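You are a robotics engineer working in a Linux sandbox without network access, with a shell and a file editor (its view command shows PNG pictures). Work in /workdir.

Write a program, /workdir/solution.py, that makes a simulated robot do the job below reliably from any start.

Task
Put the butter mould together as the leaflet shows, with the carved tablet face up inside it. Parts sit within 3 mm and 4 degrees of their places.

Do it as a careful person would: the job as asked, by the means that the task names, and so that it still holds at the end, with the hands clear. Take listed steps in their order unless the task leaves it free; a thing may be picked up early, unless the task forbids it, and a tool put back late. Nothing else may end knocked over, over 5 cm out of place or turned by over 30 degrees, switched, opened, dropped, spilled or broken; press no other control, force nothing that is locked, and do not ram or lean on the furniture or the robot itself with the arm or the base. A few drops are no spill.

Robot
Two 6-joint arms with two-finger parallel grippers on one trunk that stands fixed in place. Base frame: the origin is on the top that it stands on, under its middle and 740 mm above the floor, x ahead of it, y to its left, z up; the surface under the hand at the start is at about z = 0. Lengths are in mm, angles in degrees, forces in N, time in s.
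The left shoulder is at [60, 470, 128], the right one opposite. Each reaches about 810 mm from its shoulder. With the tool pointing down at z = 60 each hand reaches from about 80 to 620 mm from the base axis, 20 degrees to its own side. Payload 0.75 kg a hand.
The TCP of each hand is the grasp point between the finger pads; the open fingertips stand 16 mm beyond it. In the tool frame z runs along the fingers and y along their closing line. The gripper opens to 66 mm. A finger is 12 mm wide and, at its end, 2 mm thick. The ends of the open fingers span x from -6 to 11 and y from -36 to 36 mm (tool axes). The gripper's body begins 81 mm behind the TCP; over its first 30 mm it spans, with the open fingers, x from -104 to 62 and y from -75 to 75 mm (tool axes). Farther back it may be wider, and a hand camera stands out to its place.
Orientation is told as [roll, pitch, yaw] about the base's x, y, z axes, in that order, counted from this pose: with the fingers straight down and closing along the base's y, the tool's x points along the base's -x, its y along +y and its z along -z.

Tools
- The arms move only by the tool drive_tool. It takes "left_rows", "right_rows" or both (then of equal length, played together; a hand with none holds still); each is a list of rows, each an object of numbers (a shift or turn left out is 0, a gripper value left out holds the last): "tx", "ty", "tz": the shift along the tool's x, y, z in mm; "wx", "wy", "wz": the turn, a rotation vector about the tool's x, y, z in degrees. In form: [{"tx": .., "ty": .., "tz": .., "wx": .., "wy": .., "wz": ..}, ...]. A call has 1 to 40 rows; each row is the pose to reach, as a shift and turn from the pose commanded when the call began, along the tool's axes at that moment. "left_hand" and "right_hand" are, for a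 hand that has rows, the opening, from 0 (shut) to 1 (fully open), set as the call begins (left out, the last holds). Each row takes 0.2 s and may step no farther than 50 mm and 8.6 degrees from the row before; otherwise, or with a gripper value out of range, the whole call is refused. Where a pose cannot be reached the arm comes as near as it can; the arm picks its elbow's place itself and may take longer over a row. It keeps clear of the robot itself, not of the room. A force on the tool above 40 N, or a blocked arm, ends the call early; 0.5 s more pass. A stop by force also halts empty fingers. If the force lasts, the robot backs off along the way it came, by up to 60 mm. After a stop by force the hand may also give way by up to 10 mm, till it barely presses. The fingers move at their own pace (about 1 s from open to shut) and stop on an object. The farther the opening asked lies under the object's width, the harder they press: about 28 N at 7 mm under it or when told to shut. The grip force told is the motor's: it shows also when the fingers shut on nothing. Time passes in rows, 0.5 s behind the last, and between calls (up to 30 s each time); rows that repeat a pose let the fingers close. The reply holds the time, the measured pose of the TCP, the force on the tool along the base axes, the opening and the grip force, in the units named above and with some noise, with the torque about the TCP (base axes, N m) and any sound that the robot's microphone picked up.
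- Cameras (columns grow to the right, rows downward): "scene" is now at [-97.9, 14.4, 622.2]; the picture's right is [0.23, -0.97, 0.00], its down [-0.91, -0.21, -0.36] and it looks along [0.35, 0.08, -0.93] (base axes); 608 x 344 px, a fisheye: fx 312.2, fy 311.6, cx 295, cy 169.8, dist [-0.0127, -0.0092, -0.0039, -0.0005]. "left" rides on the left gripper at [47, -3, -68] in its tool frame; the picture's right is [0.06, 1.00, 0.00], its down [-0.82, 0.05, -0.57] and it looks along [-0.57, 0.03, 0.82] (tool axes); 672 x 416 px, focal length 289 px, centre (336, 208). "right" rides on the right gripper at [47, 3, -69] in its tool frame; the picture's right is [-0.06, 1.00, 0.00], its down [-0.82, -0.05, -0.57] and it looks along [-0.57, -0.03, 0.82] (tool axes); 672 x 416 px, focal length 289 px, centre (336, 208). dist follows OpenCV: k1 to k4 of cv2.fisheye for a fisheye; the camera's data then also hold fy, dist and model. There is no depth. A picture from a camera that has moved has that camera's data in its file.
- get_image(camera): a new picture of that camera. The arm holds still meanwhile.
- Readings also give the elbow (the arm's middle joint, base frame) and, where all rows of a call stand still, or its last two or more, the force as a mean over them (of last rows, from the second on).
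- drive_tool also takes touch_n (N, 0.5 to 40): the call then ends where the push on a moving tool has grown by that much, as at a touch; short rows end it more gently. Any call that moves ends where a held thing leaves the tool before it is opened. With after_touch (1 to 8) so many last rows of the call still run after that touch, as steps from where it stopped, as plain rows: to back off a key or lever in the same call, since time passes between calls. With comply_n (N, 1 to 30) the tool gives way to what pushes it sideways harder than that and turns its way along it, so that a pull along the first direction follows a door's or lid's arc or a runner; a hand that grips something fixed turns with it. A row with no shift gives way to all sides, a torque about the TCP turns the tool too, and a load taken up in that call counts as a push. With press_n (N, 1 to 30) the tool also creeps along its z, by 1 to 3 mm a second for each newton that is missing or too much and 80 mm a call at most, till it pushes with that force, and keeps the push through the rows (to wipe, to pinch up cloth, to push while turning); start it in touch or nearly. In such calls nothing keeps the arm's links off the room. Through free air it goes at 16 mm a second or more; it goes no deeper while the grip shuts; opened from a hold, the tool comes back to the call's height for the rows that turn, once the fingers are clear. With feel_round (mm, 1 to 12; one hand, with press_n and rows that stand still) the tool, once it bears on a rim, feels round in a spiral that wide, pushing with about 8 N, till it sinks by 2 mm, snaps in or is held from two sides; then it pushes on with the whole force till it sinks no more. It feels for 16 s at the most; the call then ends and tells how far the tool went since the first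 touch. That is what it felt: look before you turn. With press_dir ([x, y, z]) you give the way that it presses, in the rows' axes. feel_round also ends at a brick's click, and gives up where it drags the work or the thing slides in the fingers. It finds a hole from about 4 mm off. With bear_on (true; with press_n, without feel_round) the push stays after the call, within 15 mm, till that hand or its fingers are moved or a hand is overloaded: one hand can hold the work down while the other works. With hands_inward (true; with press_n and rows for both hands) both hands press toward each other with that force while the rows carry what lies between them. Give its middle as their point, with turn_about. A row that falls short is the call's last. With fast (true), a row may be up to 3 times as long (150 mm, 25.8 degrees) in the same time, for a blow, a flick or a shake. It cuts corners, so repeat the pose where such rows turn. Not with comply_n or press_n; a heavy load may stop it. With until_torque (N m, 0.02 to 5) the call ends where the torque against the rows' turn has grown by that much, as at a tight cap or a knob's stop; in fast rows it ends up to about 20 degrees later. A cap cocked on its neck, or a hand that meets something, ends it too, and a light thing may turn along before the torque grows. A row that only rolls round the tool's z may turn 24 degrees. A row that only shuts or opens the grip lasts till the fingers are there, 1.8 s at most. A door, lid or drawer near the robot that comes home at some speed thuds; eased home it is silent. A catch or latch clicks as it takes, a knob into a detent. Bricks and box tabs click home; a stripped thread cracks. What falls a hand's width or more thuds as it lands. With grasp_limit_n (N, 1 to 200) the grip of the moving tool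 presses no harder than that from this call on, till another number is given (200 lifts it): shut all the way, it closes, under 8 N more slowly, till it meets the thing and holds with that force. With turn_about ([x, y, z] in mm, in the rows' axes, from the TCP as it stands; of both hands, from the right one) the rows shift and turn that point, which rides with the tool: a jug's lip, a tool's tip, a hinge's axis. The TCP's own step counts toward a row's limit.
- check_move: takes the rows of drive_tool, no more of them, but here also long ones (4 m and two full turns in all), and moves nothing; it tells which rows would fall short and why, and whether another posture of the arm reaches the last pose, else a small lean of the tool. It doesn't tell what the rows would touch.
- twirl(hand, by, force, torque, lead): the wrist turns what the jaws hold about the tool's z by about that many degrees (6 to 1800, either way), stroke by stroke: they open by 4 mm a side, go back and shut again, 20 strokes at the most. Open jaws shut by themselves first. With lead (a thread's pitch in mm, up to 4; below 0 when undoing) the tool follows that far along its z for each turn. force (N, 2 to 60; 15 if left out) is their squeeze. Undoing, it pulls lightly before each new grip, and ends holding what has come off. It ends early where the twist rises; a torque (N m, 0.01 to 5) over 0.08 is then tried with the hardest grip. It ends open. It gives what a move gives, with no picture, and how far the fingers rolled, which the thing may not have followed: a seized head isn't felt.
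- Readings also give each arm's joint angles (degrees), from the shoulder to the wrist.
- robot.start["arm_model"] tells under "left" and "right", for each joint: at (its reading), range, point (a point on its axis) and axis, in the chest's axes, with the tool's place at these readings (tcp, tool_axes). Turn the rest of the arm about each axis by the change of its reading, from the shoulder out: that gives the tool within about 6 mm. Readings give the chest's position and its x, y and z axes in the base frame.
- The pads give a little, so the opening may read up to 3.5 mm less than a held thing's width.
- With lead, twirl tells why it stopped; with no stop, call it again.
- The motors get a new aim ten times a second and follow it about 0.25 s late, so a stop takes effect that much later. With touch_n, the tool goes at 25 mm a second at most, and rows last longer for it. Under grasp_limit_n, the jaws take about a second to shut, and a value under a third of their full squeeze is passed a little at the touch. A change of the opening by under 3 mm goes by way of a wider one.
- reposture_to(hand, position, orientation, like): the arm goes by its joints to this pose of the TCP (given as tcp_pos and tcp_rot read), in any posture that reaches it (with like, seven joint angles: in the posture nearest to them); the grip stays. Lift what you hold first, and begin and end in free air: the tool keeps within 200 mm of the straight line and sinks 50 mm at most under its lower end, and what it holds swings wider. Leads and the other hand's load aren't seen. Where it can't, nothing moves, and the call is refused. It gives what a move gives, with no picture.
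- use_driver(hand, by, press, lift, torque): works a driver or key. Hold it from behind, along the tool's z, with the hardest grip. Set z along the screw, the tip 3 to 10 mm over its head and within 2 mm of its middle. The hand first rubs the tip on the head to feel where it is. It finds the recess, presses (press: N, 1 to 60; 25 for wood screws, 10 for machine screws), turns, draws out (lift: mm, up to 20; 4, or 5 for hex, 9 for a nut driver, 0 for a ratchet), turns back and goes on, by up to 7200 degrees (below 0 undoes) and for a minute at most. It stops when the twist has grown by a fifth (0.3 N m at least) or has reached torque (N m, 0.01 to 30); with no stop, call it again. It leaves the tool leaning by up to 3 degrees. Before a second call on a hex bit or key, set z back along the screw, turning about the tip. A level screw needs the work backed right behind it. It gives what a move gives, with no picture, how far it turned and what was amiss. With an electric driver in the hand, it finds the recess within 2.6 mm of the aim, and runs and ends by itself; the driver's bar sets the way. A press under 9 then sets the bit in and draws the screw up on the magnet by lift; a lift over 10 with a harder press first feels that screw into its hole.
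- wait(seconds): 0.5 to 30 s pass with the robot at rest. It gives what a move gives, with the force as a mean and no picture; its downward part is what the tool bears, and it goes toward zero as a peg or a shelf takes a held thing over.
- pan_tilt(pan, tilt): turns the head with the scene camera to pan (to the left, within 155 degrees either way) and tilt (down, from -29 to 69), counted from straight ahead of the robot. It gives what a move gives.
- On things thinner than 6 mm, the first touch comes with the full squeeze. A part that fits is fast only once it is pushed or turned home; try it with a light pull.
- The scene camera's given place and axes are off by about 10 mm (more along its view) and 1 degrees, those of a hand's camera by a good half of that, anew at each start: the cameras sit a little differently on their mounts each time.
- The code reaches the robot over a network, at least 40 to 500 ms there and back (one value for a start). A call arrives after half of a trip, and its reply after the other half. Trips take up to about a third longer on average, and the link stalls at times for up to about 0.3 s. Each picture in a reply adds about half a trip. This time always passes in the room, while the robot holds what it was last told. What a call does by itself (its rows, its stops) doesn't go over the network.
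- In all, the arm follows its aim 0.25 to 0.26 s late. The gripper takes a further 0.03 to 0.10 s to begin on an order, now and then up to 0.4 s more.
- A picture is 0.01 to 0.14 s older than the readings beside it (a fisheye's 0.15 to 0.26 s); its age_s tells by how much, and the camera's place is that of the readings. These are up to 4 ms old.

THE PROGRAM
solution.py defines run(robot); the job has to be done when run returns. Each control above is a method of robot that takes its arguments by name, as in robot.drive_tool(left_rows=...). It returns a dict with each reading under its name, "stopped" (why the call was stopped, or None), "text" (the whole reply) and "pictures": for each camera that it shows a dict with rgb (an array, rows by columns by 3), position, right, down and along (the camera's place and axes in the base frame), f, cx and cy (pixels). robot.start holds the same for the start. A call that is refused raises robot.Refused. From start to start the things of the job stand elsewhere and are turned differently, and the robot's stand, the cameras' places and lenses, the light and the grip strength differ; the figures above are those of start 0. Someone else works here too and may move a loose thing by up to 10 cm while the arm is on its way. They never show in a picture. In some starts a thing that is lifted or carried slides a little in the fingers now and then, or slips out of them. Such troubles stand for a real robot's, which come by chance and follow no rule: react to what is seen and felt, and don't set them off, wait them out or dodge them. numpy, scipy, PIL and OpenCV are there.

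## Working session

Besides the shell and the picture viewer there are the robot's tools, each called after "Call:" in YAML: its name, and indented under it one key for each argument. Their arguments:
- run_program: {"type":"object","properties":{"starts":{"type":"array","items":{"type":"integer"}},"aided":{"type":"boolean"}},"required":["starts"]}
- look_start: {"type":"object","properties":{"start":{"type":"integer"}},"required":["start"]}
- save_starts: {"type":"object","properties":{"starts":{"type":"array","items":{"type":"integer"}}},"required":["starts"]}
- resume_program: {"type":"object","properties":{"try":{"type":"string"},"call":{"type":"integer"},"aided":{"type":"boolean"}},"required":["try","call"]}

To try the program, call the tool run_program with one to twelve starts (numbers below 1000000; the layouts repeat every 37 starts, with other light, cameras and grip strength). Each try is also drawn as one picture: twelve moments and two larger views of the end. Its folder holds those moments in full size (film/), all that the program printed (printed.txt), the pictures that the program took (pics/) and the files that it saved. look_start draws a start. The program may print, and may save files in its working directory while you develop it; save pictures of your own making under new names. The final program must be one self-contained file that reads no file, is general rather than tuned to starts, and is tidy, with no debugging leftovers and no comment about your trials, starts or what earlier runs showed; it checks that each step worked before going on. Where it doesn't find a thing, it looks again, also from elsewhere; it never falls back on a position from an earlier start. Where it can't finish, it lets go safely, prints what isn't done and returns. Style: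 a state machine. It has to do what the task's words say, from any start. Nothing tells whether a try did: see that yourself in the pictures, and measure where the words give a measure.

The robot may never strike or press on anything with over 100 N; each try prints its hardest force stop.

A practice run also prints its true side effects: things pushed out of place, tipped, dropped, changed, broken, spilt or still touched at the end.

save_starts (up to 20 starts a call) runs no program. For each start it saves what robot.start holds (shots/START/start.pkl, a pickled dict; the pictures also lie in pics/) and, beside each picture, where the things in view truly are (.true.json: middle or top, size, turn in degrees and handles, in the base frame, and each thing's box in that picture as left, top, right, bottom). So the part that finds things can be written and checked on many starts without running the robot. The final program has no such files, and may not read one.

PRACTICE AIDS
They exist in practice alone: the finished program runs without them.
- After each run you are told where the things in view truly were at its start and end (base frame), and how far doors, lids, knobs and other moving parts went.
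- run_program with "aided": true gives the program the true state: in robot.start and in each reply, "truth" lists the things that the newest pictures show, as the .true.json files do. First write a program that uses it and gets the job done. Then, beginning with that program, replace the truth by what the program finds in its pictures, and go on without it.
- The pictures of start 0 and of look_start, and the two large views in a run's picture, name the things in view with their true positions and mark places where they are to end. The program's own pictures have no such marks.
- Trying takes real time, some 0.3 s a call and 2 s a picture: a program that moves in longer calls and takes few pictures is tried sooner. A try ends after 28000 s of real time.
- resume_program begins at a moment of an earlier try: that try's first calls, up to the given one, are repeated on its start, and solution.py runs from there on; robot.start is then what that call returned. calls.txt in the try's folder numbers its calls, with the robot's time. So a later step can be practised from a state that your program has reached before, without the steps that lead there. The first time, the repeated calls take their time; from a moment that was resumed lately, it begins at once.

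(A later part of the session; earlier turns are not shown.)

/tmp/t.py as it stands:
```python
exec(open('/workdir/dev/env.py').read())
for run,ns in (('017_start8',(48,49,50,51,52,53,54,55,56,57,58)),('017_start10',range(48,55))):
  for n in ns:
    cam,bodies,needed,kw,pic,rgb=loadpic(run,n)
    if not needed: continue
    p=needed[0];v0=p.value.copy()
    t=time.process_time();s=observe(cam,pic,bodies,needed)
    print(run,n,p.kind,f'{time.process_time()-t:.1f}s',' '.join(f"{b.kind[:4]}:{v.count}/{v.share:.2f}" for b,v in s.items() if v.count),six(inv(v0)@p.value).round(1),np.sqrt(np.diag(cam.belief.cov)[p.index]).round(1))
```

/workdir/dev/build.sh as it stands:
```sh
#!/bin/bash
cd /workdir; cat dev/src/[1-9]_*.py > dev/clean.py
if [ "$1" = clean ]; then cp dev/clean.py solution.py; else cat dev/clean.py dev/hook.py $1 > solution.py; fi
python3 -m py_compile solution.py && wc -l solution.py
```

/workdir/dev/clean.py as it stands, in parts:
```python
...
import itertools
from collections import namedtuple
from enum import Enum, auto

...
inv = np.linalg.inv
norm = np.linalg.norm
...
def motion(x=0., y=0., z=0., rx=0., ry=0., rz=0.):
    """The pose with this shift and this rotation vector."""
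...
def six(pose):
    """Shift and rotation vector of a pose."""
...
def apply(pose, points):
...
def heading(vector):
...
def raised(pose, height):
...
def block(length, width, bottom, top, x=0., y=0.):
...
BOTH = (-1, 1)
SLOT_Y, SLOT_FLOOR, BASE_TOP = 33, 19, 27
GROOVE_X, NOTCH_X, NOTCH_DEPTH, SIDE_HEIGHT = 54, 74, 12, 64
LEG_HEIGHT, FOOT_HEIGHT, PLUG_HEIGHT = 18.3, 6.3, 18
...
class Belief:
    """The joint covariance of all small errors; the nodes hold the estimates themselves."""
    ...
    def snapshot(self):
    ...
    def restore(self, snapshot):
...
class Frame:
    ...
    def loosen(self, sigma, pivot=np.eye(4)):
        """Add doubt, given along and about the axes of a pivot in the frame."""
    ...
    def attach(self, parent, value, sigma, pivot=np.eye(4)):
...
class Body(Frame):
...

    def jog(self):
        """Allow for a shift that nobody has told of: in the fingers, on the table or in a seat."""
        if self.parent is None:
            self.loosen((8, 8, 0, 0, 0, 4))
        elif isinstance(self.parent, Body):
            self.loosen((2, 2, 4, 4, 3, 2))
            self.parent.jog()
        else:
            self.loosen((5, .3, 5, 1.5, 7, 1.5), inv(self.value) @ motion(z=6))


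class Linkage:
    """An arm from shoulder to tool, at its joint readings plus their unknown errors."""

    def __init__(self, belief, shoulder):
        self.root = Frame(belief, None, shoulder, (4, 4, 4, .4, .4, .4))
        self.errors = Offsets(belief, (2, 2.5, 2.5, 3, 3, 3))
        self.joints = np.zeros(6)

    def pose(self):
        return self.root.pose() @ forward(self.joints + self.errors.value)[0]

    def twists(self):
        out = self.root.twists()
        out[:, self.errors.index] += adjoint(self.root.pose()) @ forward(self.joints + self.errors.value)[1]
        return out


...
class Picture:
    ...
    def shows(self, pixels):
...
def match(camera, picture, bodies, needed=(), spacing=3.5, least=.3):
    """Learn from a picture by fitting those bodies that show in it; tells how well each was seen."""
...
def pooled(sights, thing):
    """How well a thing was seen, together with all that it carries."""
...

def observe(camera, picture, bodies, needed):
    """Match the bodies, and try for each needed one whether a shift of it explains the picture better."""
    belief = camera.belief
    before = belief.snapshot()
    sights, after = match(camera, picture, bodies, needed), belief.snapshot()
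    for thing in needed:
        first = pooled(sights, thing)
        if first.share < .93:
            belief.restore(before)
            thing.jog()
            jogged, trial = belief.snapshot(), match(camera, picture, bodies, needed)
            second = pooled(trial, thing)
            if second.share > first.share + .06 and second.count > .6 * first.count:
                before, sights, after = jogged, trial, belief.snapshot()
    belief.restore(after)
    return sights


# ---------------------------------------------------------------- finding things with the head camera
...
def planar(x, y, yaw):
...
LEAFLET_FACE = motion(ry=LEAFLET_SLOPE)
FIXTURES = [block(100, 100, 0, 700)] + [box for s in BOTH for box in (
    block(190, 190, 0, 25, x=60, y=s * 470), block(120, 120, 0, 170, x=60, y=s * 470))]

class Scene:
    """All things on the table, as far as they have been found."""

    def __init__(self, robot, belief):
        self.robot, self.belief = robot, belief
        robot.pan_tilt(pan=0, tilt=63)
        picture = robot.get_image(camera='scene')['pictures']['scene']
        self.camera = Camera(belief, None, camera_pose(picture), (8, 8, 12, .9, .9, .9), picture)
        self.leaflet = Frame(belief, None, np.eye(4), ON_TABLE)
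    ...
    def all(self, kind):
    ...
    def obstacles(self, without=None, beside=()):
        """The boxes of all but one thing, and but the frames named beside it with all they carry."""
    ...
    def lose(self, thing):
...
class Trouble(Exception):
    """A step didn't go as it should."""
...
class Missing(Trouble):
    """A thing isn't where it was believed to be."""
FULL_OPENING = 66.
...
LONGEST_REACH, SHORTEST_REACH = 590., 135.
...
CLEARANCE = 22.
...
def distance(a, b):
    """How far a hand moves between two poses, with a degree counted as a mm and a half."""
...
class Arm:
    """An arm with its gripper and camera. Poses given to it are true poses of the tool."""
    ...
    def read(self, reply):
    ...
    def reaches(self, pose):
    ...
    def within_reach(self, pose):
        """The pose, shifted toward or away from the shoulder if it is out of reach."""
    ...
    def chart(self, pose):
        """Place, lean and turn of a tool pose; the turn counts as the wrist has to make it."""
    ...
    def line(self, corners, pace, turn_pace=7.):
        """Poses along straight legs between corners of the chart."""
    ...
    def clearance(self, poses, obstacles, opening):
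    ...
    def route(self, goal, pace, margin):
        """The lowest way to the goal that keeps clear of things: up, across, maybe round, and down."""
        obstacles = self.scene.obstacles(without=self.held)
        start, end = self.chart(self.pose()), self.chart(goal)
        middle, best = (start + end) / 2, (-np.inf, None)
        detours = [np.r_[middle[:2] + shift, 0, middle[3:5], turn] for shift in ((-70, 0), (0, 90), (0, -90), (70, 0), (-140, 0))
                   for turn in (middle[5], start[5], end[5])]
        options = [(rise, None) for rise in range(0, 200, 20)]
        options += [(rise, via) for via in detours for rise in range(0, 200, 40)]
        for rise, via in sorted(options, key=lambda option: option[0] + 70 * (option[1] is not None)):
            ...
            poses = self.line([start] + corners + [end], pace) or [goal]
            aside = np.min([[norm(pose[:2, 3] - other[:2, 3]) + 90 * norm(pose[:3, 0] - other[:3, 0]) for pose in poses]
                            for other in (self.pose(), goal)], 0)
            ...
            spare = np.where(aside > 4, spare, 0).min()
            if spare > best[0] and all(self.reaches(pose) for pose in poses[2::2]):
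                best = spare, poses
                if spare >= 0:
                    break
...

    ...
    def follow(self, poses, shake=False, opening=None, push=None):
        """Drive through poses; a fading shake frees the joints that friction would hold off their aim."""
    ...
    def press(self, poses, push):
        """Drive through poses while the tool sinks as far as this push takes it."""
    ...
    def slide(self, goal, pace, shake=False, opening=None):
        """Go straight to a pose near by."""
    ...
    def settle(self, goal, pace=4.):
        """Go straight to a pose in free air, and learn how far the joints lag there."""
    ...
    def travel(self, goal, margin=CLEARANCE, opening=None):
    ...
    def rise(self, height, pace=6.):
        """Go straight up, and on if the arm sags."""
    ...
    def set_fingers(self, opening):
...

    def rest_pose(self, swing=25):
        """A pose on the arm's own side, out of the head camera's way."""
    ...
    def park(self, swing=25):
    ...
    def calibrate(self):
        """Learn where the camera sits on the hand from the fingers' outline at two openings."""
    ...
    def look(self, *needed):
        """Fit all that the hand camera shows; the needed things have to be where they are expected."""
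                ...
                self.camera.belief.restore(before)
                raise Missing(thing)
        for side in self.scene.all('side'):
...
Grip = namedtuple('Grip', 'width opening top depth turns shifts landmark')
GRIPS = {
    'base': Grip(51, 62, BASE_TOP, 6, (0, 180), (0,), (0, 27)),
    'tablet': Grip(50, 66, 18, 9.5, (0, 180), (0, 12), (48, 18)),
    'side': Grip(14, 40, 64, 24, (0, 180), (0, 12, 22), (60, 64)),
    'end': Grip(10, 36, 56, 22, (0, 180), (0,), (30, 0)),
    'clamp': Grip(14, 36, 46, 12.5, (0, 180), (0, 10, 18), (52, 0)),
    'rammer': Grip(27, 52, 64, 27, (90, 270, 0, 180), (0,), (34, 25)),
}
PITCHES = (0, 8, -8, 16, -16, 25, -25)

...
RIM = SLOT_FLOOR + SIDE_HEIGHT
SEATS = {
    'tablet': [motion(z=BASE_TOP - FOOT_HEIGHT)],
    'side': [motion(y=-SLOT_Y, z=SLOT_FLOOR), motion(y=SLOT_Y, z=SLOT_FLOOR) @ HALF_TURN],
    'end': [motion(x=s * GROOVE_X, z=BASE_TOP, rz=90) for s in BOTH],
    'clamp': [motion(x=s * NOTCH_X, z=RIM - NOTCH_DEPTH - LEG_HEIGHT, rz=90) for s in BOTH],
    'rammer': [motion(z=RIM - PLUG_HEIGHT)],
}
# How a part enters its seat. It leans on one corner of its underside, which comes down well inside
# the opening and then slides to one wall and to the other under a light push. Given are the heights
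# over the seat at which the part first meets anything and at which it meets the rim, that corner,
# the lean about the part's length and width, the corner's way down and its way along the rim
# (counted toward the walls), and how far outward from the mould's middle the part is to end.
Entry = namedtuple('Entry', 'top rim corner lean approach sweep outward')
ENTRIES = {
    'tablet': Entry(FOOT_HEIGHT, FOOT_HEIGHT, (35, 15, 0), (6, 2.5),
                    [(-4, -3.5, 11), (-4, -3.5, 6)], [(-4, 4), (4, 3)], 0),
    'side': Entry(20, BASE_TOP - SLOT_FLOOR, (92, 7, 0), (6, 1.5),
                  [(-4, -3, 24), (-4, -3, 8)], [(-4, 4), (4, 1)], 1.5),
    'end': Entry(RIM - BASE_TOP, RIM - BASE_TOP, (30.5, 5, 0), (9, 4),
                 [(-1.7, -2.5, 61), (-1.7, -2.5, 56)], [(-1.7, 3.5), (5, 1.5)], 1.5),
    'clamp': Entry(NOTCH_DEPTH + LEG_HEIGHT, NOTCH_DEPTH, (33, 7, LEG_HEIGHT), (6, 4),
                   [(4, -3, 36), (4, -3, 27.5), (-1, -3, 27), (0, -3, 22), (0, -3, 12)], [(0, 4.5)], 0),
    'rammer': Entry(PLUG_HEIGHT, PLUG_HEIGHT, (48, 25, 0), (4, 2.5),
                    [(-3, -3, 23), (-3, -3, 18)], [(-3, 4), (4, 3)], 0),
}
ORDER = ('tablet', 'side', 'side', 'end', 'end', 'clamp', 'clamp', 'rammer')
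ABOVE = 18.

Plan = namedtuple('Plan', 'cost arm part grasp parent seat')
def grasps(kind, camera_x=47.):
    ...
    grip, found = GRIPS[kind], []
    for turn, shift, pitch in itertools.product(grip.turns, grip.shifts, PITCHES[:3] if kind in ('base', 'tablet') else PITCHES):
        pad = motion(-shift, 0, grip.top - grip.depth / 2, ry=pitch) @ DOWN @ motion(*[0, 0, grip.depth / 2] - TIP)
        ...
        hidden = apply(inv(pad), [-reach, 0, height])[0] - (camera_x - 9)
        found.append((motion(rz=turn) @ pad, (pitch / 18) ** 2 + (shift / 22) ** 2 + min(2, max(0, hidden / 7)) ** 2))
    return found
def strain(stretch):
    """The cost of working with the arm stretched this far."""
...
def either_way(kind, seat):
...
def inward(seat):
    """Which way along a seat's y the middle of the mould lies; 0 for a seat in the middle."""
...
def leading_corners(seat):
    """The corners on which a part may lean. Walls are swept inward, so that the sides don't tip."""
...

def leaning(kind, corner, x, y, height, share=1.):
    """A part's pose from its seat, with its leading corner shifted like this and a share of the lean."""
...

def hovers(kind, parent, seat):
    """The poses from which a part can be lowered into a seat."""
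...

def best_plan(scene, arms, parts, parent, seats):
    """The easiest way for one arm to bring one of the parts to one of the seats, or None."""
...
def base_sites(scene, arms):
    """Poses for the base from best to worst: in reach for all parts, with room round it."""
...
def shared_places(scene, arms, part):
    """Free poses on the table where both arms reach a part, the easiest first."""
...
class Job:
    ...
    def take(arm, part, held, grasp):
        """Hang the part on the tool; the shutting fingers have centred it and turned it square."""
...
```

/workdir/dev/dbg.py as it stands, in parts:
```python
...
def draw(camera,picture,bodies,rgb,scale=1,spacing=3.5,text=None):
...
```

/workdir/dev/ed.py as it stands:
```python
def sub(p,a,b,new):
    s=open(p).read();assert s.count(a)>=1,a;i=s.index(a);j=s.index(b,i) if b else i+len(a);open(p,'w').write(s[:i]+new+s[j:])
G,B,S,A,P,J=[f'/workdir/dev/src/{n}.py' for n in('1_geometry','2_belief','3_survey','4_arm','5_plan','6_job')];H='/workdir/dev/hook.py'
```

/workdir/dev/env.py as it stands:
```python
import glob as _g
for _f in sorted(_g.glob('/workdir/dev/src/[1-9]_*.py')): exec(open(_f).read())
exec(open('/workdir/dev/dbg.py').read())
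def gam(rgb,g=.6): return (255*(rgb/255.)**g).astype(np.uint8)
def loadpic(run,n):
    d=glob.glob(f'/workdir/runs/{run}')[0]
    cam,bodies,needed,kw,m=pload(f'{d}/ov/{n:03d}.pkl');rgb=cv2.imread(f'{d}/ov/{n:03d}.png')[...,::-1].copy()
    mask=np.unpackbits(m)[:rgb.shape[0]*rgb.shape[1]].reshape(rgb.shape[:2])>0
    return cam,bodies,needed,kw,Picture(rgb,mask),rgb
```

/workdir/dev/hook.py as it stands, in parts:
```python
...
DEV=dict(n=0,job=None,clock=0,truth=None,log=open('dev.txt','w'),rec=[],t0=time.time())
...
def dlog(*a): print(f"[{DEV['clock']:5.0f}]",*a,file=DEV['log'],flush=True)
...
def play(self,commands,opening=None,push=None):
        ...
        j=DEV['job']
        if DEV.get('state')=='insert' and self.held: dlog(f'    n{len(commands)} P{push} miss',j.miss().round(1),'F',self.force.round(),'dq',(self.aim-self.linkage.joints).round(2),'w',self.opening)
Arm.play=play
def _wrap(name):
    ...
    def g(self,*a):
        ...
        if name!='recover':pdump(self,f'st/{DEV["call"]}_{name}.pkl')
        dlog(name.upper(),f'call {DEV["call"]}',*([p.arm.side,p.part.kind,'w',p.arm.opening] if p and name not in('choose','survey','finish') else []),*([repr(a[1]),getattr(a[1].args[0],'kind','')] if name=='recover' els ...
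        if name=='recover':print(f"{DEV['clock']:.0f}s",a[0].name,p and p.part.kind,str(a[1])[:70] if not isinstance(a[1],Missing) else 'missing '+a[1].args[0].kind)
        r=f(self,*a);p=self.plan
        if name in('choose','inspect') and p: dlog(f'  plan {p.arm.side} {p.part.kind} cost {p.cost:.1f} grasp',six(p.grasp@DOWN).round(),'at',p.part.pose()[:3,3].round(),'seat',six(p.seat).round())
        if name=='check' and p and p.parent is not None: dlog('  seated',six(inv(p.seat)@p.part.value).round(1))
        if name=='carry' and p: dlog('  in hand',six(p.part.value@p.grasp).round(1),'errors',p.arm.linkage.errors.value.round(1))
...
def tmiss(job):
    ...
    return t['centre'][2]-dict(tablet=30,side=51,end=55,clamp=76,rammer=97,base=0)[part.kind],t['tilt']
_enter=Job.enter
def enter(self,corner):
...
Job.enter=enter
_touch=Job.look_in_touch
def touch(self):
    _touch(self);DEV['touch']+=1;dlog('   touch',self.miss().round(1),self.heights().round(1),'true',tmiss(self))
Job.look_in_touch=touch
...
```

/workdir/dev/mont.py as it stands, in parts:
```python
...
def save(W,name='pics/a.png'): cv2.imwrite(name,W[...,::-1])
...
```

```bash
cd /workdir; cp -r dev/src dev/src_018; cat > /tmp/e.py <<'EOF'
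exec(open('/workdir/dev/ed.py').read())
# ---- belief
sub(B,"    def jog(self):","class Linkage",'''    def swivel(self, angle, slide):
        """Allow for a held part having turned about the line between the finger pads."""
        angle *= 2.5 if self.kind == 'rammer' else 1
        self.loosen((slide, slide / 5, slide, angle / 10, angle, angle / 10), inv(self.value) @ motion(z=7))

    def jog(self):
        """Allow for a shift that nobody has told of: on the table, in a seat or in the fingers."""
        if self.parent is None:
            self.loosen((8, 8, 0, 0, 0, 4))
        elif isinstance(self.parent, Body):
            self.loosen((2, 2, 4, 4, 3, 2))
            self.parent.jog()
        else:
            self.loosen((0, 0, 6, 0, 0, 0))
            self.swivel(2.5 if self.kind == 'end' else 6, 1.5)


''')
sub(B,"def observe(camera",None,"def observe(camera")
s=open(B).read();s=s[:s.index("def observe(camera")]+'''def observe(camera, picture, bodies, needed):
    """Match the bodies, and try for needed ones that fit badly whether a shift explains the picture better."""
    belief = camera.belief
    before = belief.snapshot()
    sights, after = match(camera, picture, bodies, needed), belief.snapshot()
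    carried = [body for body in bodies if body.parent in needed and body not in needed]
    for thing in list(needed) + carried:
        first = pooled(sights, thing)
        if first.share < .93 if thing in needed else first.share < .7 and first.count > 60:
            belief.restore(before)
            thing.jog()
            jogged, trial = belief.snapshot(), match(camera, picture, bodies, needed)
            second = pooled(trial, thing)
            if second.share > first.share + (.06 if thing in needed else .2) and second.count > .6 * first.count:
                before, sights, after = jogged, trial, belief.snapshot()
    belief.restore(after)
    return sights
''';open(B,'w').write(s)
# ---- survey
sub(S,"FIXTURES = [","class Scene",'''FIXTURES = [block(100, 100, 0, 75), block(115, 60, 0, 150, x=-22), block(250, 70, 150, 700, x=-125)] + [
    block(width, width, 0, top, x=60, y=s * 470) for s in BOTH for width, top in ((170, 8), (120, 70), (105, 170))]


''')
# ---- arm
sub(A,"            aside = np.min([[norm","            if spare > best[0]",'''            aside = np.array([[norm(pose[:2, 3] - other[:2, 3]) + 90 * norm(pose[:3, 0] - other[:3, 0]) for pose in poses]
                              for other in ends])
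            spare = self.clearance(poses, obstacles, self.opening) - np.minimum(margin, (aside + overlap).min(0))
            spare = np.where(aside.min(0) > 4, spare, 0).min()
''')
sub(A,"        start, end = self.chart(self.pose()), self.chart(goal)\n",None,'''        ends = self.pose(), goal
        overlap = np.clip(self.clearance(ends, obstacles, self.opening), -30, 0)[:, None]
        start, end = map(self.chart, ends)
''')
sub(A,"raise Missing(thing)",None,"raise Missing('the %s is not where it was seen' % thing.kind)")
# ---- plan
sub(P,"GRIPS = {","PITCHES =",'''GRIPS = {
    'base': Grip(51, 62, BASE_TOP, 6, (0, 180), (0,), (0, 27)),
    'tablet': Grip(50, 66, 18, 9.5, (0, 180), (0, 12), (48, 18)),
    'side': Grip(14, 40, 64, 28, (0, 180), (0, 12, 22), (60, 64)),
    'end': Grip(10, 36, 56, 28, (0, 180), (0, 7), (30, 0)),
    'clamp': Grip(14, 36, 46, 13, (0, 180), (0, 10, 18), (52, 0)),
    'rammer': Grip(27, 52, 64, 27, (90, 270, 0, 180), (0,), (34, 25)),
}
''')
sub(P,"# How a part enters its seat.","ORDER =",'''# How a part enters its seat. It leans on one corner of its underside, which comes down well inside
# the opening and then slides to one wall and to the other. Given are the heights over the seat at
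# which the part first meets anything and at which it meets the rim, and that corner. The approach
# and then the sweep, which is made under a light push, go through points of the form (x, y, height,
# roll, pitch), with x and y counted toward the walls. A part that sticks is wiggled along x and y,
# and it is pushed home a little outward from the mould's middle.
Entry = namedtuple('Entry', 'top rim corner approach sweep wiggle outward')
ENTRIES = {
    'tablet': Entry(FOOT_HEIGHT, FOOT_HEIGHT, (35, 15, 0), [(-4, -3.5, 11, 6, 2.5), (-4, -3.5, 6, 6, 2.5)],
                    [(-4, 4, 6, 6, 2.5), (4, 3, 6, 6, 2.5), (1, 1, 6, 0, 0)], (4, 4), 0),
    'side': Entry(20, BASE_TOP - SLOT_FLOOR, (92, 7, 0), [(-4, -3, 24, 6, 1.5), (-4, -3, 8, 6, 1.5)],
                  [(-4, 4, 8, 6, 1.5), (4, 1, 8, 6, 1.5), (1, 1, 8, 0, 0)], (3, 4), 1.5),
    'end': Entry(RIM - BASE_TOP, RIM - BASE_TOP, (30.5, 5, 0), [(-1.7, -2.5, 61, 9, 4), (-1.7, -2.5, 56, 9, 4)],
                 [(-1.7, 3.5, 56, 9, 4), (3, 2, 56, 9, 4), (2, 2, 56, 7, 0), (.5, 0, 56, 0, 0)], (0, 3.5), 1),
    'clamp': Entry(NOTCH_DEPTH + LEG_HEIGHT, NOTCH_DEPTH, (33, 7, LEG_HEIGHT),
                   [(4, -3, 36, 9, 4), (4, -3, 27.5, 9, 4), (-1, -3, 27, 9, 4), (0, -3, 22, 9, 0), (0, -3, 12, 9, 0)],
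                   [(0, 4.5, 12, 9, 0), (0, 1, 12, 0, 0)], (0, 4), 0),
    'rammer': Entry(PLUG_HEIGHT, PLUG_HEIGHT, (48, 25, 0),
                    [(-2.5, -2.5, 23, 7, 3.5), (-2.5, -2.5, 14.5, 7, 3.5), (2, 2, 14.5, 7, 3.5), (1, 1, 11, 0, 0)], [], (0, 0), 0),
}
''')
sub(P,"PITCHES[:3] if kind in ('base', 'tablet') else PITCHES",None,"PITCHES[:3] if kind == 'base' else PITCHES")
sub(P,"        found.append((motion(rz=turn)",None,'''        if kind == 'end':
            hidden = max(hidden, apply(pad, [camera_x, 0, -68])[0] + reach + 20)
        found.append((motion(rz=turn)''')
sub(P,"def leaning(","def best_plan",'''def leaning(kind, corner, x, y, height, roll, pitch):
    """A part's pose from its seat, with its leading corner shifted like this and leaning down."""
    sx, sy = corner
    pivot = np.multiply(ENTRIES[kind].corner, [sx, sy, 1])
    return motion(*pivot + [sx * x, sy * y, height], rx=-sy * roll, ry=sx * pitch) @ motion(*-pivot)


def hovers(kind, parent, seat):
    """The poses from which a part can be lowered into a seat."""
    if parent is None:
        return np.array([raised(seat, ABOVE)])
    return np.array([raised(seat @ leaning(kind, corner, *ENTRIES[kind].approach[0]), 6) for corner in leading_corners(seat)])


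''')
sub(G,"from collections import namedtuple\n",None,"from collections import Counter, namedtuple\nfrom contextlib import suppress\n")
EOF
python3 /tmp/e.py
cat > dev/src/6_job.py <<'EOF'


# ---------------------------------------------------------------- the job

class State(Enum):
    PREPARE = auto()
    SURVEY = auto()
    CHOOSE = auto()
    INSPECT = auto()
    GRASP = auto()
    CARRY = auto()
    SET_DOWN = auto()
    AIM = auto()
    ENTER = auto()
    SEAT = auto()
    LIFT_OUT = auto()
    RELEASE = auto()
    CHECK = auto()
    RETREAT = auto()
    GIVE_UP = auto()
    FINISH = auto()
    DONE = auto()


PATIENCE = 16
BASE_MOVES = 3
ENTRY_TRIES = 4
# Places to look at a part from: the turn round it, and the shift and height from its grasp.
VIEWS = ((0, 45, 110), (0, 20, 85), (0, 70, 95), (180, 45, 100), (0, -10, 120), (180, 10, 120), (90, 45, 110), (-90, 45, 110))


class Job:
    """The state machine. Each state is a method that returns the next state."""

    def __init__(self, robot):
        self.robot, self.belief = robot, Belief()
        self.scene = Scene(robot, self.belief)
        self.arms = [Arm(robot, self.belief, self.scene, side) for side in ('left', 'right')]
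        self.placed = {}
        self.plan, self.corners = None, []
        self.tries, self.reason = Counter(), 'too many tries'

    def run(self, state=State.PREPARE):
        while state is not State.DONE:
            try:
                state = getattr(self, state.name.lower())()
            except (Trouble, self.robot.Refused) as trouble:
                state = self.recover(state, trouble)

    def patient(self):
        """Count a try at the present step, and tell whether another is worth making."""
        self.tries[len(self.placed)] += 1
        return self.tries[len(self.placed)] < PATIENCE

    def left_to_do(self):
        """The kinds of part that aren't in place yet, in the leaflet's order."""
        return list((Counter(ORDER) - Counter(part.kind for part in self.placed)).elements())

    def recover(self, state, trouble):
        """Note what a trouble tells about the things, and choose how to go on."""
        if state is State.GIVE_UP:
            return State.FINISH
        self.reason = str(trouble)
        if isinstance(trouble, Slipped):
            arm = self.plan.arm
            self.scene.lose(arm.held)
            arm.held = None
        if not self.patient():
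            return State.GIVE_UP
        if not all(arm.calibrated for arm in self.arms):
            return State.PREPARE
        if state in (State.ENTER, State.SEAT) and self.plan.arm.held is not None and self.deep():
            return State.RELEASE
        return State.SURVEY if state in (State.SURVEY, State.CHOOSE, State.RETREAT) else State.RETREAT

    def retreat(self):
        """Take the working hand up and out of whatever it is in."""
        arm = self.plan.arm
        if arm.held is None:
            arm.set_fingers(max(arm.opening, GRIPS[self.plan.part.kind].opening))
        arm.rise(45)
        self.straighten()
        return State.SURVEY

    def give_up(self):
        """Set down what a hand still holds, on a free place if there is one."""
        for arm in self.arms:
            if arm.held is not None:
                with suppress(Trouble, self.robot.Refused):
                    self.plan = self.plan_table([arm], [arm.held])
                    arm.travel(self.tool_for(ABOVE))
                for _ in range(4):
                    arm.press([arm.pose()] * 25, 3)
                arm.held = None
                arm.set_fingers(GRIPS[self.plan.part.kind].opening)
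                arm.rise(60)
        return State.FINISH

    def finish(self):
        for arm in self.arms:
            with suppress(Trouble, self.robot.Refused):
                arm.park()
        if self.left_to_do():
            print('Not in place: %s (%s).' % (', '.join(self.left_to_do()), self.reason))
        else:
            print('The butter mould is together.')
        return State.DONE

    # ---- finding things and planning

    def prepare(self):
        """Take both hands out of the head camera's way, and learn how their cameras sit."""
        self.scene.survey()
        for arm, swing in itertools.product(self.arms, (25, -10, 60)):
            if not arm.calibrated:
                arm.travel(arm.rest_pose(swing), margin=60)
                arm.calibrate()
        if not all(arm.calibrated for arm in self.arms):
            raise Trouble('the fingers were not seen')
        return State.SURVEY

    def survey(self):
        """Find all things with the head camera; what doesn't show may be hidden by an arm."""
        for swing in (25, 100, -10):
            for arm in self.arms:
                arm.park(swing)
            self.scene.survey()
            if not self.scene.lost:
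                return State.CHOOSE
        raise Trouble('not found: ' + ', '.join(getattr(thing, 'kind', 'leaflet') for thing in self.scene.lost))

    def choose(self):
        """Plan the next step of the leaflet."""
        if not self.left_to_do():
            return State.FINISH
        if not self.patient():
            return State.GIVE_UP
        base, kind = self.scene.base, self.left_to_do()[0]
        for arm in self.arms:
            if arm.held is not None:
                arm.held.jog()
                arm.look(arm.held)
                self.plan = arm.held.kind == kind and best_plan(self.scene, [arm], [arm.held], base, self.free_seats(kind)) \
                    or self.plan_table([arm], [arm.held])
                return State.CARRY
        parts = [part for part in self.scene.all(kind) if part not in self.placed]
        parts = [part for part in parts if part.parent is base] or parts
        self.plan = self.plan_base() or best_plan(self.scene, self.arms, parts, base, self.free_seats(kind)) \
            or self.plan_table(self.arms, parts)
        return State.INSPECT

    def plan_base(self):
        """How to bring the empty base to where the arms can work on it; None if it stays."""
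        base = self.scene.base
        if self.tries['base'] < BASE_MOVES and not any(thing.parent is base for thing in self.scene.things):
            for site in base_sites(self.scene, self.arms)[:150]:
                if distance(site, base.pose()) < 1:
                    break
                plan = best_plan(self.scene, self.arms, [base], None, either_way('base', site))
                if plan is not None:
                    return plan
        return None

    def plan_table(self, arms, parts):
        """How to set one of the parts down where both arms reach it."""
        for part in parts:
            for place in shared_places(self.scene, self.arms, part)[:100]:
                plan = best_plan(self.scene, arms, [part], None, [place])
                if plan is not None:
                    return plan
        raise Trouble('no arm can bring the %s on' % parts[0].kind)

    def free_seats(self, kind):
        taken = [seat for part, seat in self.placed.items() if part.kind == kind]
        return [turned for seat in SEATS[kind] for turned in either_way(kind, seat)
                if all(norm(seat[:3, 3] - other[:3, 3]) > 20 for other in taken)]

    def view(self, enough):
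        """Look at the part from above, and from elsewhere until it is seen and that is enough."""
        _, arm, part, grasp, _, _ = self.plan
        looks = 0
        for turn, shift, height in VIEWS:
            pose = arm.within_reach(raised(part.pose() @ motion(rz=turn) @ grasp @ motion(x=shift), height))
            if looks < 3 and arm.reaches(pose) and arm.clearance([pose], self.scene.obstacles(), FULL_OPENING)[0] > 10:
                looks += 1
                arm.travel(pose, margin=35, opening=FULL_OPENING)
                with suppress(Missing):
                    arm.look(part, *[self.scene.base] * (part.parent is self.scene.base))
                    if enough() or looks == 3:
                        return
        raise Missing('the %s is not where it was seen' % part.kind)

    def inspect(self):
        """Look at the part closely, and choose the grasp anew with what that shows."""
        _, arm, part, _, parent, seat = self.plan
        self.view(lambda: part.kind != 'side' or part.grooves > .8)
        seats = either_way(part.kind, seat) if parent is None else self.free_seats(part.kind)
        if part.parent is parent is not None:
            seats = [min(seats, key=lambda place: distance(place, part.value))]
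        plan = best_plan(self.scene, [arm], [part], parent, seats)
        if plan is None:
            raise Trouble('there is no way to grasp the %s' % part.kind)
        self.plan = plan
        return State.GRASP

    # ---- moving a part

    def grasp(self):
        _, arm, part, grasp, parent, _ = self.plan
        grip = GRIPS[part.kind]
        arm.travel(raised(part.pose() @ grasp, grip.depth + 30), opening=grip.opening)
        for _ in range(3):
            arm.settle(raised(part.pose() @ grasp, grip.depth + 10))
            arm.look(part)
            miss = six(inv(raised(part.pose() @ grasp, grip.depth + 10)) @ arm.pose())
            if norm(miss[:2]) < 3 and norm(miss[3:]) < 1.5:
                break
        arm.settle(part.pose() @ grasp)
        if (arm.pose() - part.pose() @ grasp)[2, 3] > 3:
            raise Trouble('the fingers did not get round the %s' % part.kind)
        stuck = part.parent is parent is not None and self.deep() and self.tries[part] < 2
        self.tries[part] += stuck
        arm.take(part, grasp, grip.width)
        if stuck:
            self.corners = []
            return State.SEAT
        arm.rise(8 if part.kind == 'base' else 25)
        return State.CARRY

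    def target(self):
        """Where the part has to go, in the light of how the sides really stand."""
        _, _, part, _, parent, seat = self.plan
        if parent is None:
            return seat
        sides = [side for side in self.placed if side.kind == 'side']
        if part.kind == 'side' or len(sides) < 2:
            return parent.pose() @ seat
        right, left = sorted((apply(side.value, [seat[0, 3] * np.sign(side.value[0, 0]), 0, 0]) for side in sides),
                             key=lambda mark: mark[1])
        return parent.pose() @ planar(*(left + right)[:2] / 2, heading(left - right) - 90) @ motion(x=-seat[0, 3]) @ seat

    def tool_for(self, height):
        return raised(self.target(), height) @ inv(self.plan.part.value)

    def tool_leaning(self, corner, place):
        return self.target() @ leaning(self.plan.part.kind, corner, *place) @ inv(self.plan.part.value)

    def miss(self):
        """How the part stands from its target, in the target's axes."""
        return six(inv(self.target()) @ self.plan.part.pose())

    def heights(self):
        return corner_heights(self.plan.part.kind, motion(*self.miss()))

    def deep(self):
        """Whether the part is so far inside its seat that it may be let go, and shouldn't be pulled out."""
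        return self.heights().max() < .6 * ENTRIES[self.plan.part.kind].rim and norm(self.miss()[:2]) < 8

    def carry(self):
        _, arm, part, _, parent, seat = self.plan
        part.swivel(2, .5)
        if parent is None:
            arm.travel(self.tool_for(8 if part.kind == 'base' else ABOVE), margin=14 if part.kind == 'base' else CLEARANCE)
            arm.look(part)
            return State.SET_DOWN
        entry = ENTRIES[part.kind]
        views = [self.tool_for(entry.top + 32)]
        if part.kind == 'rammer':
            views = sorted((raised(views[0], 15) @ motion(y=s * 100) for s in BOTH), key=arm.stretch)[:1]
        for view in views:
            arm.travel(arm.within_reach(view))
            arm.look(part, parent)
        stretch = {corner: arm.stretch(self.tool_leaning(corner, entry.approach[0])) for corner in leading_corners(seat)}
        unseen = {corner: apply(part.value, np.multiply(entry.corner, [*corner, 1]))[0] < 0 for corner in stretch}
        corners = sorted((corner for corner in stretch if stretch[corner] < LONGEST_REACH + 3),
                         key=lambda corner: strain(stretch[corner]) + unseen[corner])
        self.corners = (corners * ENTRY_TRIES)[:ENTRY_TRIES]
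        return State.AIM

    def set_down(self):
        self.push_home(4)
        if self.miss()[2] > 6:
            raise Trouble('the %s does not come down on the table' % self.plan.part.kind)
        return State.RELEASE

    def aim(self):
        """Hold the part leaning over its seat, corrected by pictures. With no tries left, grasp it anew."""
        _, arm, part, _, parent, _ = self.plan
        if not self.corners:
            self.plan = self.plan_table([arm], [part])
            return State.CARRY
        corner, place = self.corners[0], ENTRIES[part.kind].approach[0]
        if norm(self.miss()[:2]) > 10:
            above = arm.within_reach(raised(self.tool_leaning(corner, place), 15))
            arm.travel(above, margin=12) if norm(self.miss()[:2]) > 50 else arm.slide(above, 10)
        for last in (False, False, False, True):
            arm.settle(self.tool_leaning(corner, place), 2.)
            part.swivel(.3, .1)
            arm.look(part, parent)
            miss = six(inv(self.tool_leaning(corner, place) @ part.value) @ part.pose())
            if last or norm(miss[:2]) < 1.2 and norm(miss[3:]) < 1 and miss[2] > -3:
                break
            arm.rise(6)
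        return State.ENTER

    def enter(self):
        """Bring the leading corner into the opening, slide it to the walls and level the part."""
        _, arm, part, _, _, _ = self.plan
        entry, corner = ENTRIES[part.kind], self.corners.pop(0)
        way = [arm.chart(self.tool_leaning(corner, place)) for place in entry.approach[1:] + entry.sweep]
        down = len(entry.approach) - 1
        arm.follow(arm.line([arm.chart(arm.pose())] + way[:down], 1.5, 1))
        if entry.sweep:
            sweep = arm.line(way[down - 1:], .7, 1.2)
            arm.press(sweep[:1] * 6 + sweep + sweep[-1:] * 4, 2.2)
        self.look_in_touch()
        return State.SEAT

    def seat(self):
        """Push the part home. One that is still on the rim gets a light wiggle only."""
        kind = self.plan.part.kind
        entry = ENTRIES[kind]
        for again in range(3):
            if self.heights().max() < entry.rim - 2:
                self.push_home(3.5 + again, np.multiply(entry.wiggle, again > 0))
            elif again == 0 and any(entry.wiggle):
                self.push_home(2.2, entry.wiggle)
            else:
                break
            self.look_in_touch()
            if sits(kind, motion(*self.miss()), 1.4):
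                return State.RELEASE
        return State.RELEASE if self.deep() else State.LIFT_OUT

    def push_home(self, push, wiggle=(0, 0)):
        """Hold the part square over its place and push it down till it sinks no more."""
        _, arm, part, _, parent, seat = self.plan
        outward = 0 if parent is None else -inward(seat) * ENTRIES[part.kind].outward
        shifts = np.array([(-1, 0), (1, 0), (0, 0), (0, -1), (0, 1), (0, 0)]) * wiggle
        for _ in range(5):
            height = self.miss()[2]
            way = [arm.chart(self.target() @ motion(x, y + outward, height) @ inv(part.value)) for x, y in shifts]
            poses = arm.line([arm.chart(arm.pose())] + way, 1, 1)
            arm.press(poses + poses[-1:] * int(np.clip(height / 2.5, 4, 20)), push)
            shifts = shifts[-1:]
            if height - self.miss()[2] < 1.5 or self.miss()[2] < 0:
                break

    def look_in_touch(self):
        """Look at a part that touches the mould, and so may have turned in the fingers and moved it."""
        _, arm, part, _, parent, _ = self.plan
        part.swivel(3, .4)
        parent.loosen((1.5, 1.5, 0, 0, 0, .7))
        for other in self.placed:
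            other.loosen((.3, .3, .1, 2.5 if other.kind == 'side' else .3, .1, .2))
        arm.look(part, parent)

    def straighten(self):
        """Parts that are in place stand flat in their seats again once nothing touches them."""
        for part, seat in self.placed.items():
            flat = np.clip(six(inv(seat) @ part.value), -1, 1) * [1, 1, 0, 0, 0, 1]
            part.attach(part.parent, seat @ motion(*flat), (.5, .5, .2, .5, .1, .3))

    def lift_out(self):
        _, arm, part, _, parent, _ = self.plan
        arm.rise(max(8, ENTRIES[part.kind].top + 12 - self.heights().min()), 3.)
        part.swivel(1.5, .3)
        parent.loosen((1.5, 1.5, 0, 0, 0, .7))
        self.straighten()
        return State.AIM

    def release(self):
        _, arm, part, _, parent, seat = self.plan
        pose = part.pose()
        arm.held = None
        if parent is None:
            part.attach(None, planar(*pose[:2, 3], heading(pose[:, 0])), (2, 2, .2, .1, .1, 1.5))
            self.tries['base'] += part.kind == 'base'
        else:
            half = six(inv(parent.pose() @ seat) @ pose) / 2
            part.attach(parent, seat @ motion(*half), np.hypot(half, (1, 1, 1.5, 1.5, 1, .6)))
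            parent.loosen((1, 1, 0, 0, 0, .5))
            self.straighten()
        arm.set_fingers(GRIPS[part.kind].opening)
        arm.rise(GRIPS[part.kind].depth + 25)
        return State.CHECK

    def check(self):
        """See that the part stays where it was put, and that the parts before it still sit right."""
        _, _, part, _, parent, seat = self.plan
        if parent is None:
            self.view(lambda: True)
            return State.SURVEY
        seats = {**self.placed, part: seat}
        self.view(lambda: all(sits(other.kind, inv(place) @ other.value) for other, place in seats.items()))
        self.placed = {other: place for other, place in seats.items() if sits(other.kind, inv(place) @ other.value)}
        self.straighten()
        for other in seats.keys() - self.placed.keys():
            raise Trouble('the %s does not sit right' % other.kind)
        return State.SURVEY


def run(robot):
    Job(robot).run()
EOF
cat > /tmp/e.py <<'EOF'
exec(open('/workdir/dev/ed.py').read())
sub(P,"def hovers(",None,'''def corner_heights(kind, pose):
    """How high the corners of a part's underside are over their places, for its pose from its seat."""
    x, y, z = ENTRIES[kind].corner
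    return apply(pose, [(sx * x, sy * y, z) for sx in BOTH for sy in BOTH])[:, 2] - z


def sits(kind, pose, leeway=1.):
    """Whether a part with this pose from its seat is in place."""
    miss = six(pose)
    return corner_heights(kind, pose).max() < min(3 * leeway, .55 * ENTRIES[kind].rim) \\
        and norm(miss[:2]) < 3 * leeway and norm(miss[3:]) < 4 * leeway


def hovers(''')
sub(A,"    def rest_pose(",None,'''    def take(self, part, grasp, width):
        """Shut the fingers on a part and hang it on the tool; they centre it and turn it square."""
        error = six(inv(self.pose()) @ part.pose() @ grasp)
        self.set_fingers(0)
        if not width - 5 < self.opening < width + 3:
            raise Trouble('the fingers did not close on the %s' % part.kind)
        free = part.kind == 'rammer'
        self.held, self.held_width = part, self.opening
        part.attach(self.tool, motion(*error * [1, 0, 1, free, 1, free]) @ inv(grasp),
                    (1.5, .4, 1.5, 2.5 if free else .6, 1.5, 2.5 if free else .5), grasp @ motion(z=7))

    def rest_pose(''')
# hook
sub(H,"        if DEV.get('state')=='insert' and",None,"        if DEV.get('state') in('aim','enter','seat','lift_out') and")
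sub(H,"        if name=='recover':print(","\n","        if name=='recover':print(f\"{DEV['clock']:.0f}s\",a[0].name,p and p.part.kind,str(a[1])[:70])\n        if name=='lift_out':print(f\"{DEV['clock']:.0f}s\",'lift out',p.part.kind)")
sub(H,"        if name=='check' and p","\n","        if name=='seat': dlog('  RESULT',p.part.kind,r.name,'looks',DEV['touch'],'true',tmiss(self),self.miss().round(1),'hand',six(p.part.value@p.grasp).round(1))\n        if name=='aim': DEV['touch']=0")
sub(H,"_enter=Job.enter","_touch=Job","""_view=Job.view
def view(self,enough):
    _view(self,enough);p=self.plan
    if DEV['state']=='check' and p.parent is not None: dlog('  SEATED',p.part.kind,six(inv(p.seat)@p.part.value).round(1),'true',tmiss(self),'others',[round(distance(s,o.value),1) for o,s in self.placed.items()])
Job.view=view
""")
sub(H,"DEV['touch']+=1",None,"DEV['touch']=DEV.get('touch',0)+1")
sub(H,"[repr(a[1]),getattr(a[1].args[0],'kind','')]",None,"[repr(a[1])]")
EOF
python3 /tmp/e.py; dev/build.sh; python3 /tmp/t.py 2>&1 | cut -c1-220
```

```text
1790 solution.py
017_start8 48 end 1.7s base:256/0.96 side:144/0.99 end :42/0.98 tabl:56/0.96 side:294/0.97 side:186/0.97 end:83/0.86 [-0.2 -0.  -0.2  0.   0.1  0.2] [0.3 0.6 0.4 0.6 0.3 0.2]
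017_start8 49 end 1.5s base:208/0.98 side:119/0.99 end :104/0.98 tabl:88/0.99 side:279/0.99 side:169/0.95 end:83/0.89 [ 0.  -0.   0.3 -0.   0.   0. ] [0.3 0.6 0.3 0.6 0.2 0.2]
017_start8 50 end 0.6s base:212/0.96 side:123/0.98 end :87/1.00 tabl:130/0.99 side:299/0.98 side:179/0.95 end:82/0.85 [-0.2 -0.1  0.3 -0.1  0.2  0. ] [0.3 0.5 0.3 0.5 0.2 0.2]
017_start8 51 end 1.1s base:211/0.97 side:115/0.99 end :105/0.97 tabl:104/0.99 side:287/0.97 side:183/0.94 end:84/0.67 [-1.2 -0.1 -5.6 -0.1  1.1 -0.1] [0.3 0.4 1.5 0.4 0.3 0.2]
017_start8 52 end 1.1s base:211/0.97 side:123/0.98 end :136/0.99 tabl:160/0.98 side:281/0.98 side:180/0.96 end:13/0.85 end:81/0.91 [-0.  -0.   0.4  0.   0.1 -0.1] [0.3 0.2 0.3 0.2 0.3 0.2]
017_start8 53 end 2.2s base:197/0.97 side:13/0.92 tabl:53/1.00 side:309/0.95 side:81/0.93 end:66/0.91 [-1.5 -0.5 -1.   0.1 -0.9  0.6] [1.7 0.4 1.2 0.4 2.5 0.2]
017_start8 54 end 3.6s base:273/0.97 side:194/1.00 end :69/0.99 tabl:83/0.99 side:353/0.71 side:192/0.93 end:84/0.86 [-2.7 -0.  -1.4 -0.   2.6  0.1] [0.3 0.3 0.3 0.3 0.3 0.2]
017_start8 55 end 0.9s base:234/0.96 side:143/0.99 end :106/0.99 tabl:74/0.99 side:298/0.97 side:158/0.94 end:84/0.92 [-0.1  0.   0.2 -0.   0.1  0.1] [0.3 0.3 0.3 0.3 0.3 0.2]
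017_start8 56 end 2.5s base:265/0.98 side:60/1.00 end :47/0.94 tabl:118/1.00 side:434/0.90 side:126/0.96 end:80/0.84 [-2.5 -0.  -0.4  0.   3.   0. ] [1.4 0.4 0.7 0.4 1.5 0.2]
017_start8 57 end 1.6s base:254/0.95 side:39/1.00 end :71/0.94 tabl:116/1.00 side:448/0.92 side:105/0.95 end:77/0.86 [-1.3 -0.  -0.3  0.   1.3 -0.1] [1.6 0.5 0.8 0.5 1.8 0.2]
017_start8 58 end 3.4s base:250/0.90 side:31/1.00 end :88/0.97 tabl:109/0.99 side:439/0.92 side:63/0.95 end:78/0.91 [-0.9 -0.   0.1 -0.   0.9 -0. ] [1.7 0.5 0.7 0.5 1.9 0.2]
017_start10 48 end 0.2s end :165/0.99 ramm:19/0.79 end:110/0.97 [-0.3  0.   0.1 -0.   0.5  0. ] [0.9 0.6 0.6 0.6 0.8 0.2]
017_start10 49 end 1.2s base:98/0.93 tabl:58/1.00 side:275/0.96 side:220/0.94 end:88/0.88 [ 1.9 -0.2  3.3 -0.1 -1.8 -0.1] [0.3 0.4 0.3 0.5 0.2 0.2]
017_start10 50 end 0.6s base:71/0.93 tabl:99/1.00 side:231/0.98 side:258/0.93 end:88/0.94 [ 0.3 -0.1  0.5 -0.2 -0.1  0.1] [0.2 0.4 0.3 0.4 0.2 0.2]
017_start10 51 end 0.4s base:73/0.92 tabl:100/1.00 side:197/0.96 side:262/0.95 end:88/0.95 [ 0.1 -0.1  0.4 -0.2  0.1  0. ] [0.2 0.4 0.3 0.4 0.2 0.2]
017_start10 52 end 10.1s base:119/0.40 ramm:18/0.94 tabl:77/1.00 side:277/0.13 side:54/0.48 end:75/0.84 [-5.5  0.3  1.  -0.1  8.1  0.3] [1.  0.5 0.6 0.5 0.9 0.2]
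017_start10 53 end 7.1s base:167/0.90 ramm:25/0.96 tabl:284/0.97 side:254/0.94 side:76/0.89 end:90/0.82 [-1.1 -0.   2.2  0.   5.4  0. ] [0.2 0.6 0.3 0.6 0.2 0.2]
017_start10 54 end 6.2s base:168/0.76 ramm:33/0.97 tabl:219/0.95 side:364/0.61 side:86/0.88 end:80/0.89 [-0.   0.1 -0.1  0.2  1.6  0.3] [1.7 1.1 0.8 1.1 1.7 0.2]
```

```bash
cd /workdir; cat > /tmp/t2.py <<'EOF'
exec(open('/workdir/dev/env.py').read())
ims=[]
for run,n in (('017_start8',50),('017_start8',51),('017_start8',52),('017_start8',56),('017_start10',51),('017_start10',52)):
    cam,bodies,needed,kw,pic,rgb=loadpic(run,n)
    p=needed[0];s=observe(cam,pic,bodies,needed)
    im=draw(cam,pic,bodies,gam(rgb,.7),scale=3,spacing=5);raw=cv2.resize(gam(rgb,.7),None,fx=3,fy=3,interpolation=cv2.INTER_CUBIC)
    ims+=[im[150:900,900:1130]]
    print(n,s[p],six(p.value).round(1))
save(np.hstack(ims),'/workdir/pics/a.png')
EOF
python3 /tmp/t2.py
```

```text
50 Sight(count=np.int64(82), share=np.float64(0.8536585365853658)) [ -3.3   0.1  51.1 179.5  -0.4  12.8]
51 Sight(count=np.int64(84), share=np.float64(0.6666666666666666)) [ -5.4   0.2  56.8 179.3  -0.2  14.5]
52 Sight(count=np.int64(81), share=np.float64(0.9135802469135802)) [ -6.1   0.9  58.8 178.8   1.2  14.6]
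56 Sight(count=np.int64(80), share=np.float64(0.8375)) [-13.4   0.8  59.6 177.7   1.2  26.1]
51 Sight(count=np.int64(88), share=np.float64(0.9545454545454546)) [   4.8   -0.1   46.9 -179.8    0.     2.9]
52 Sight(count=np.int64(75), share=np.float64(0.84)) [  -0.8   -0.5   46.4 -179.6    0.5   -9.8]
```

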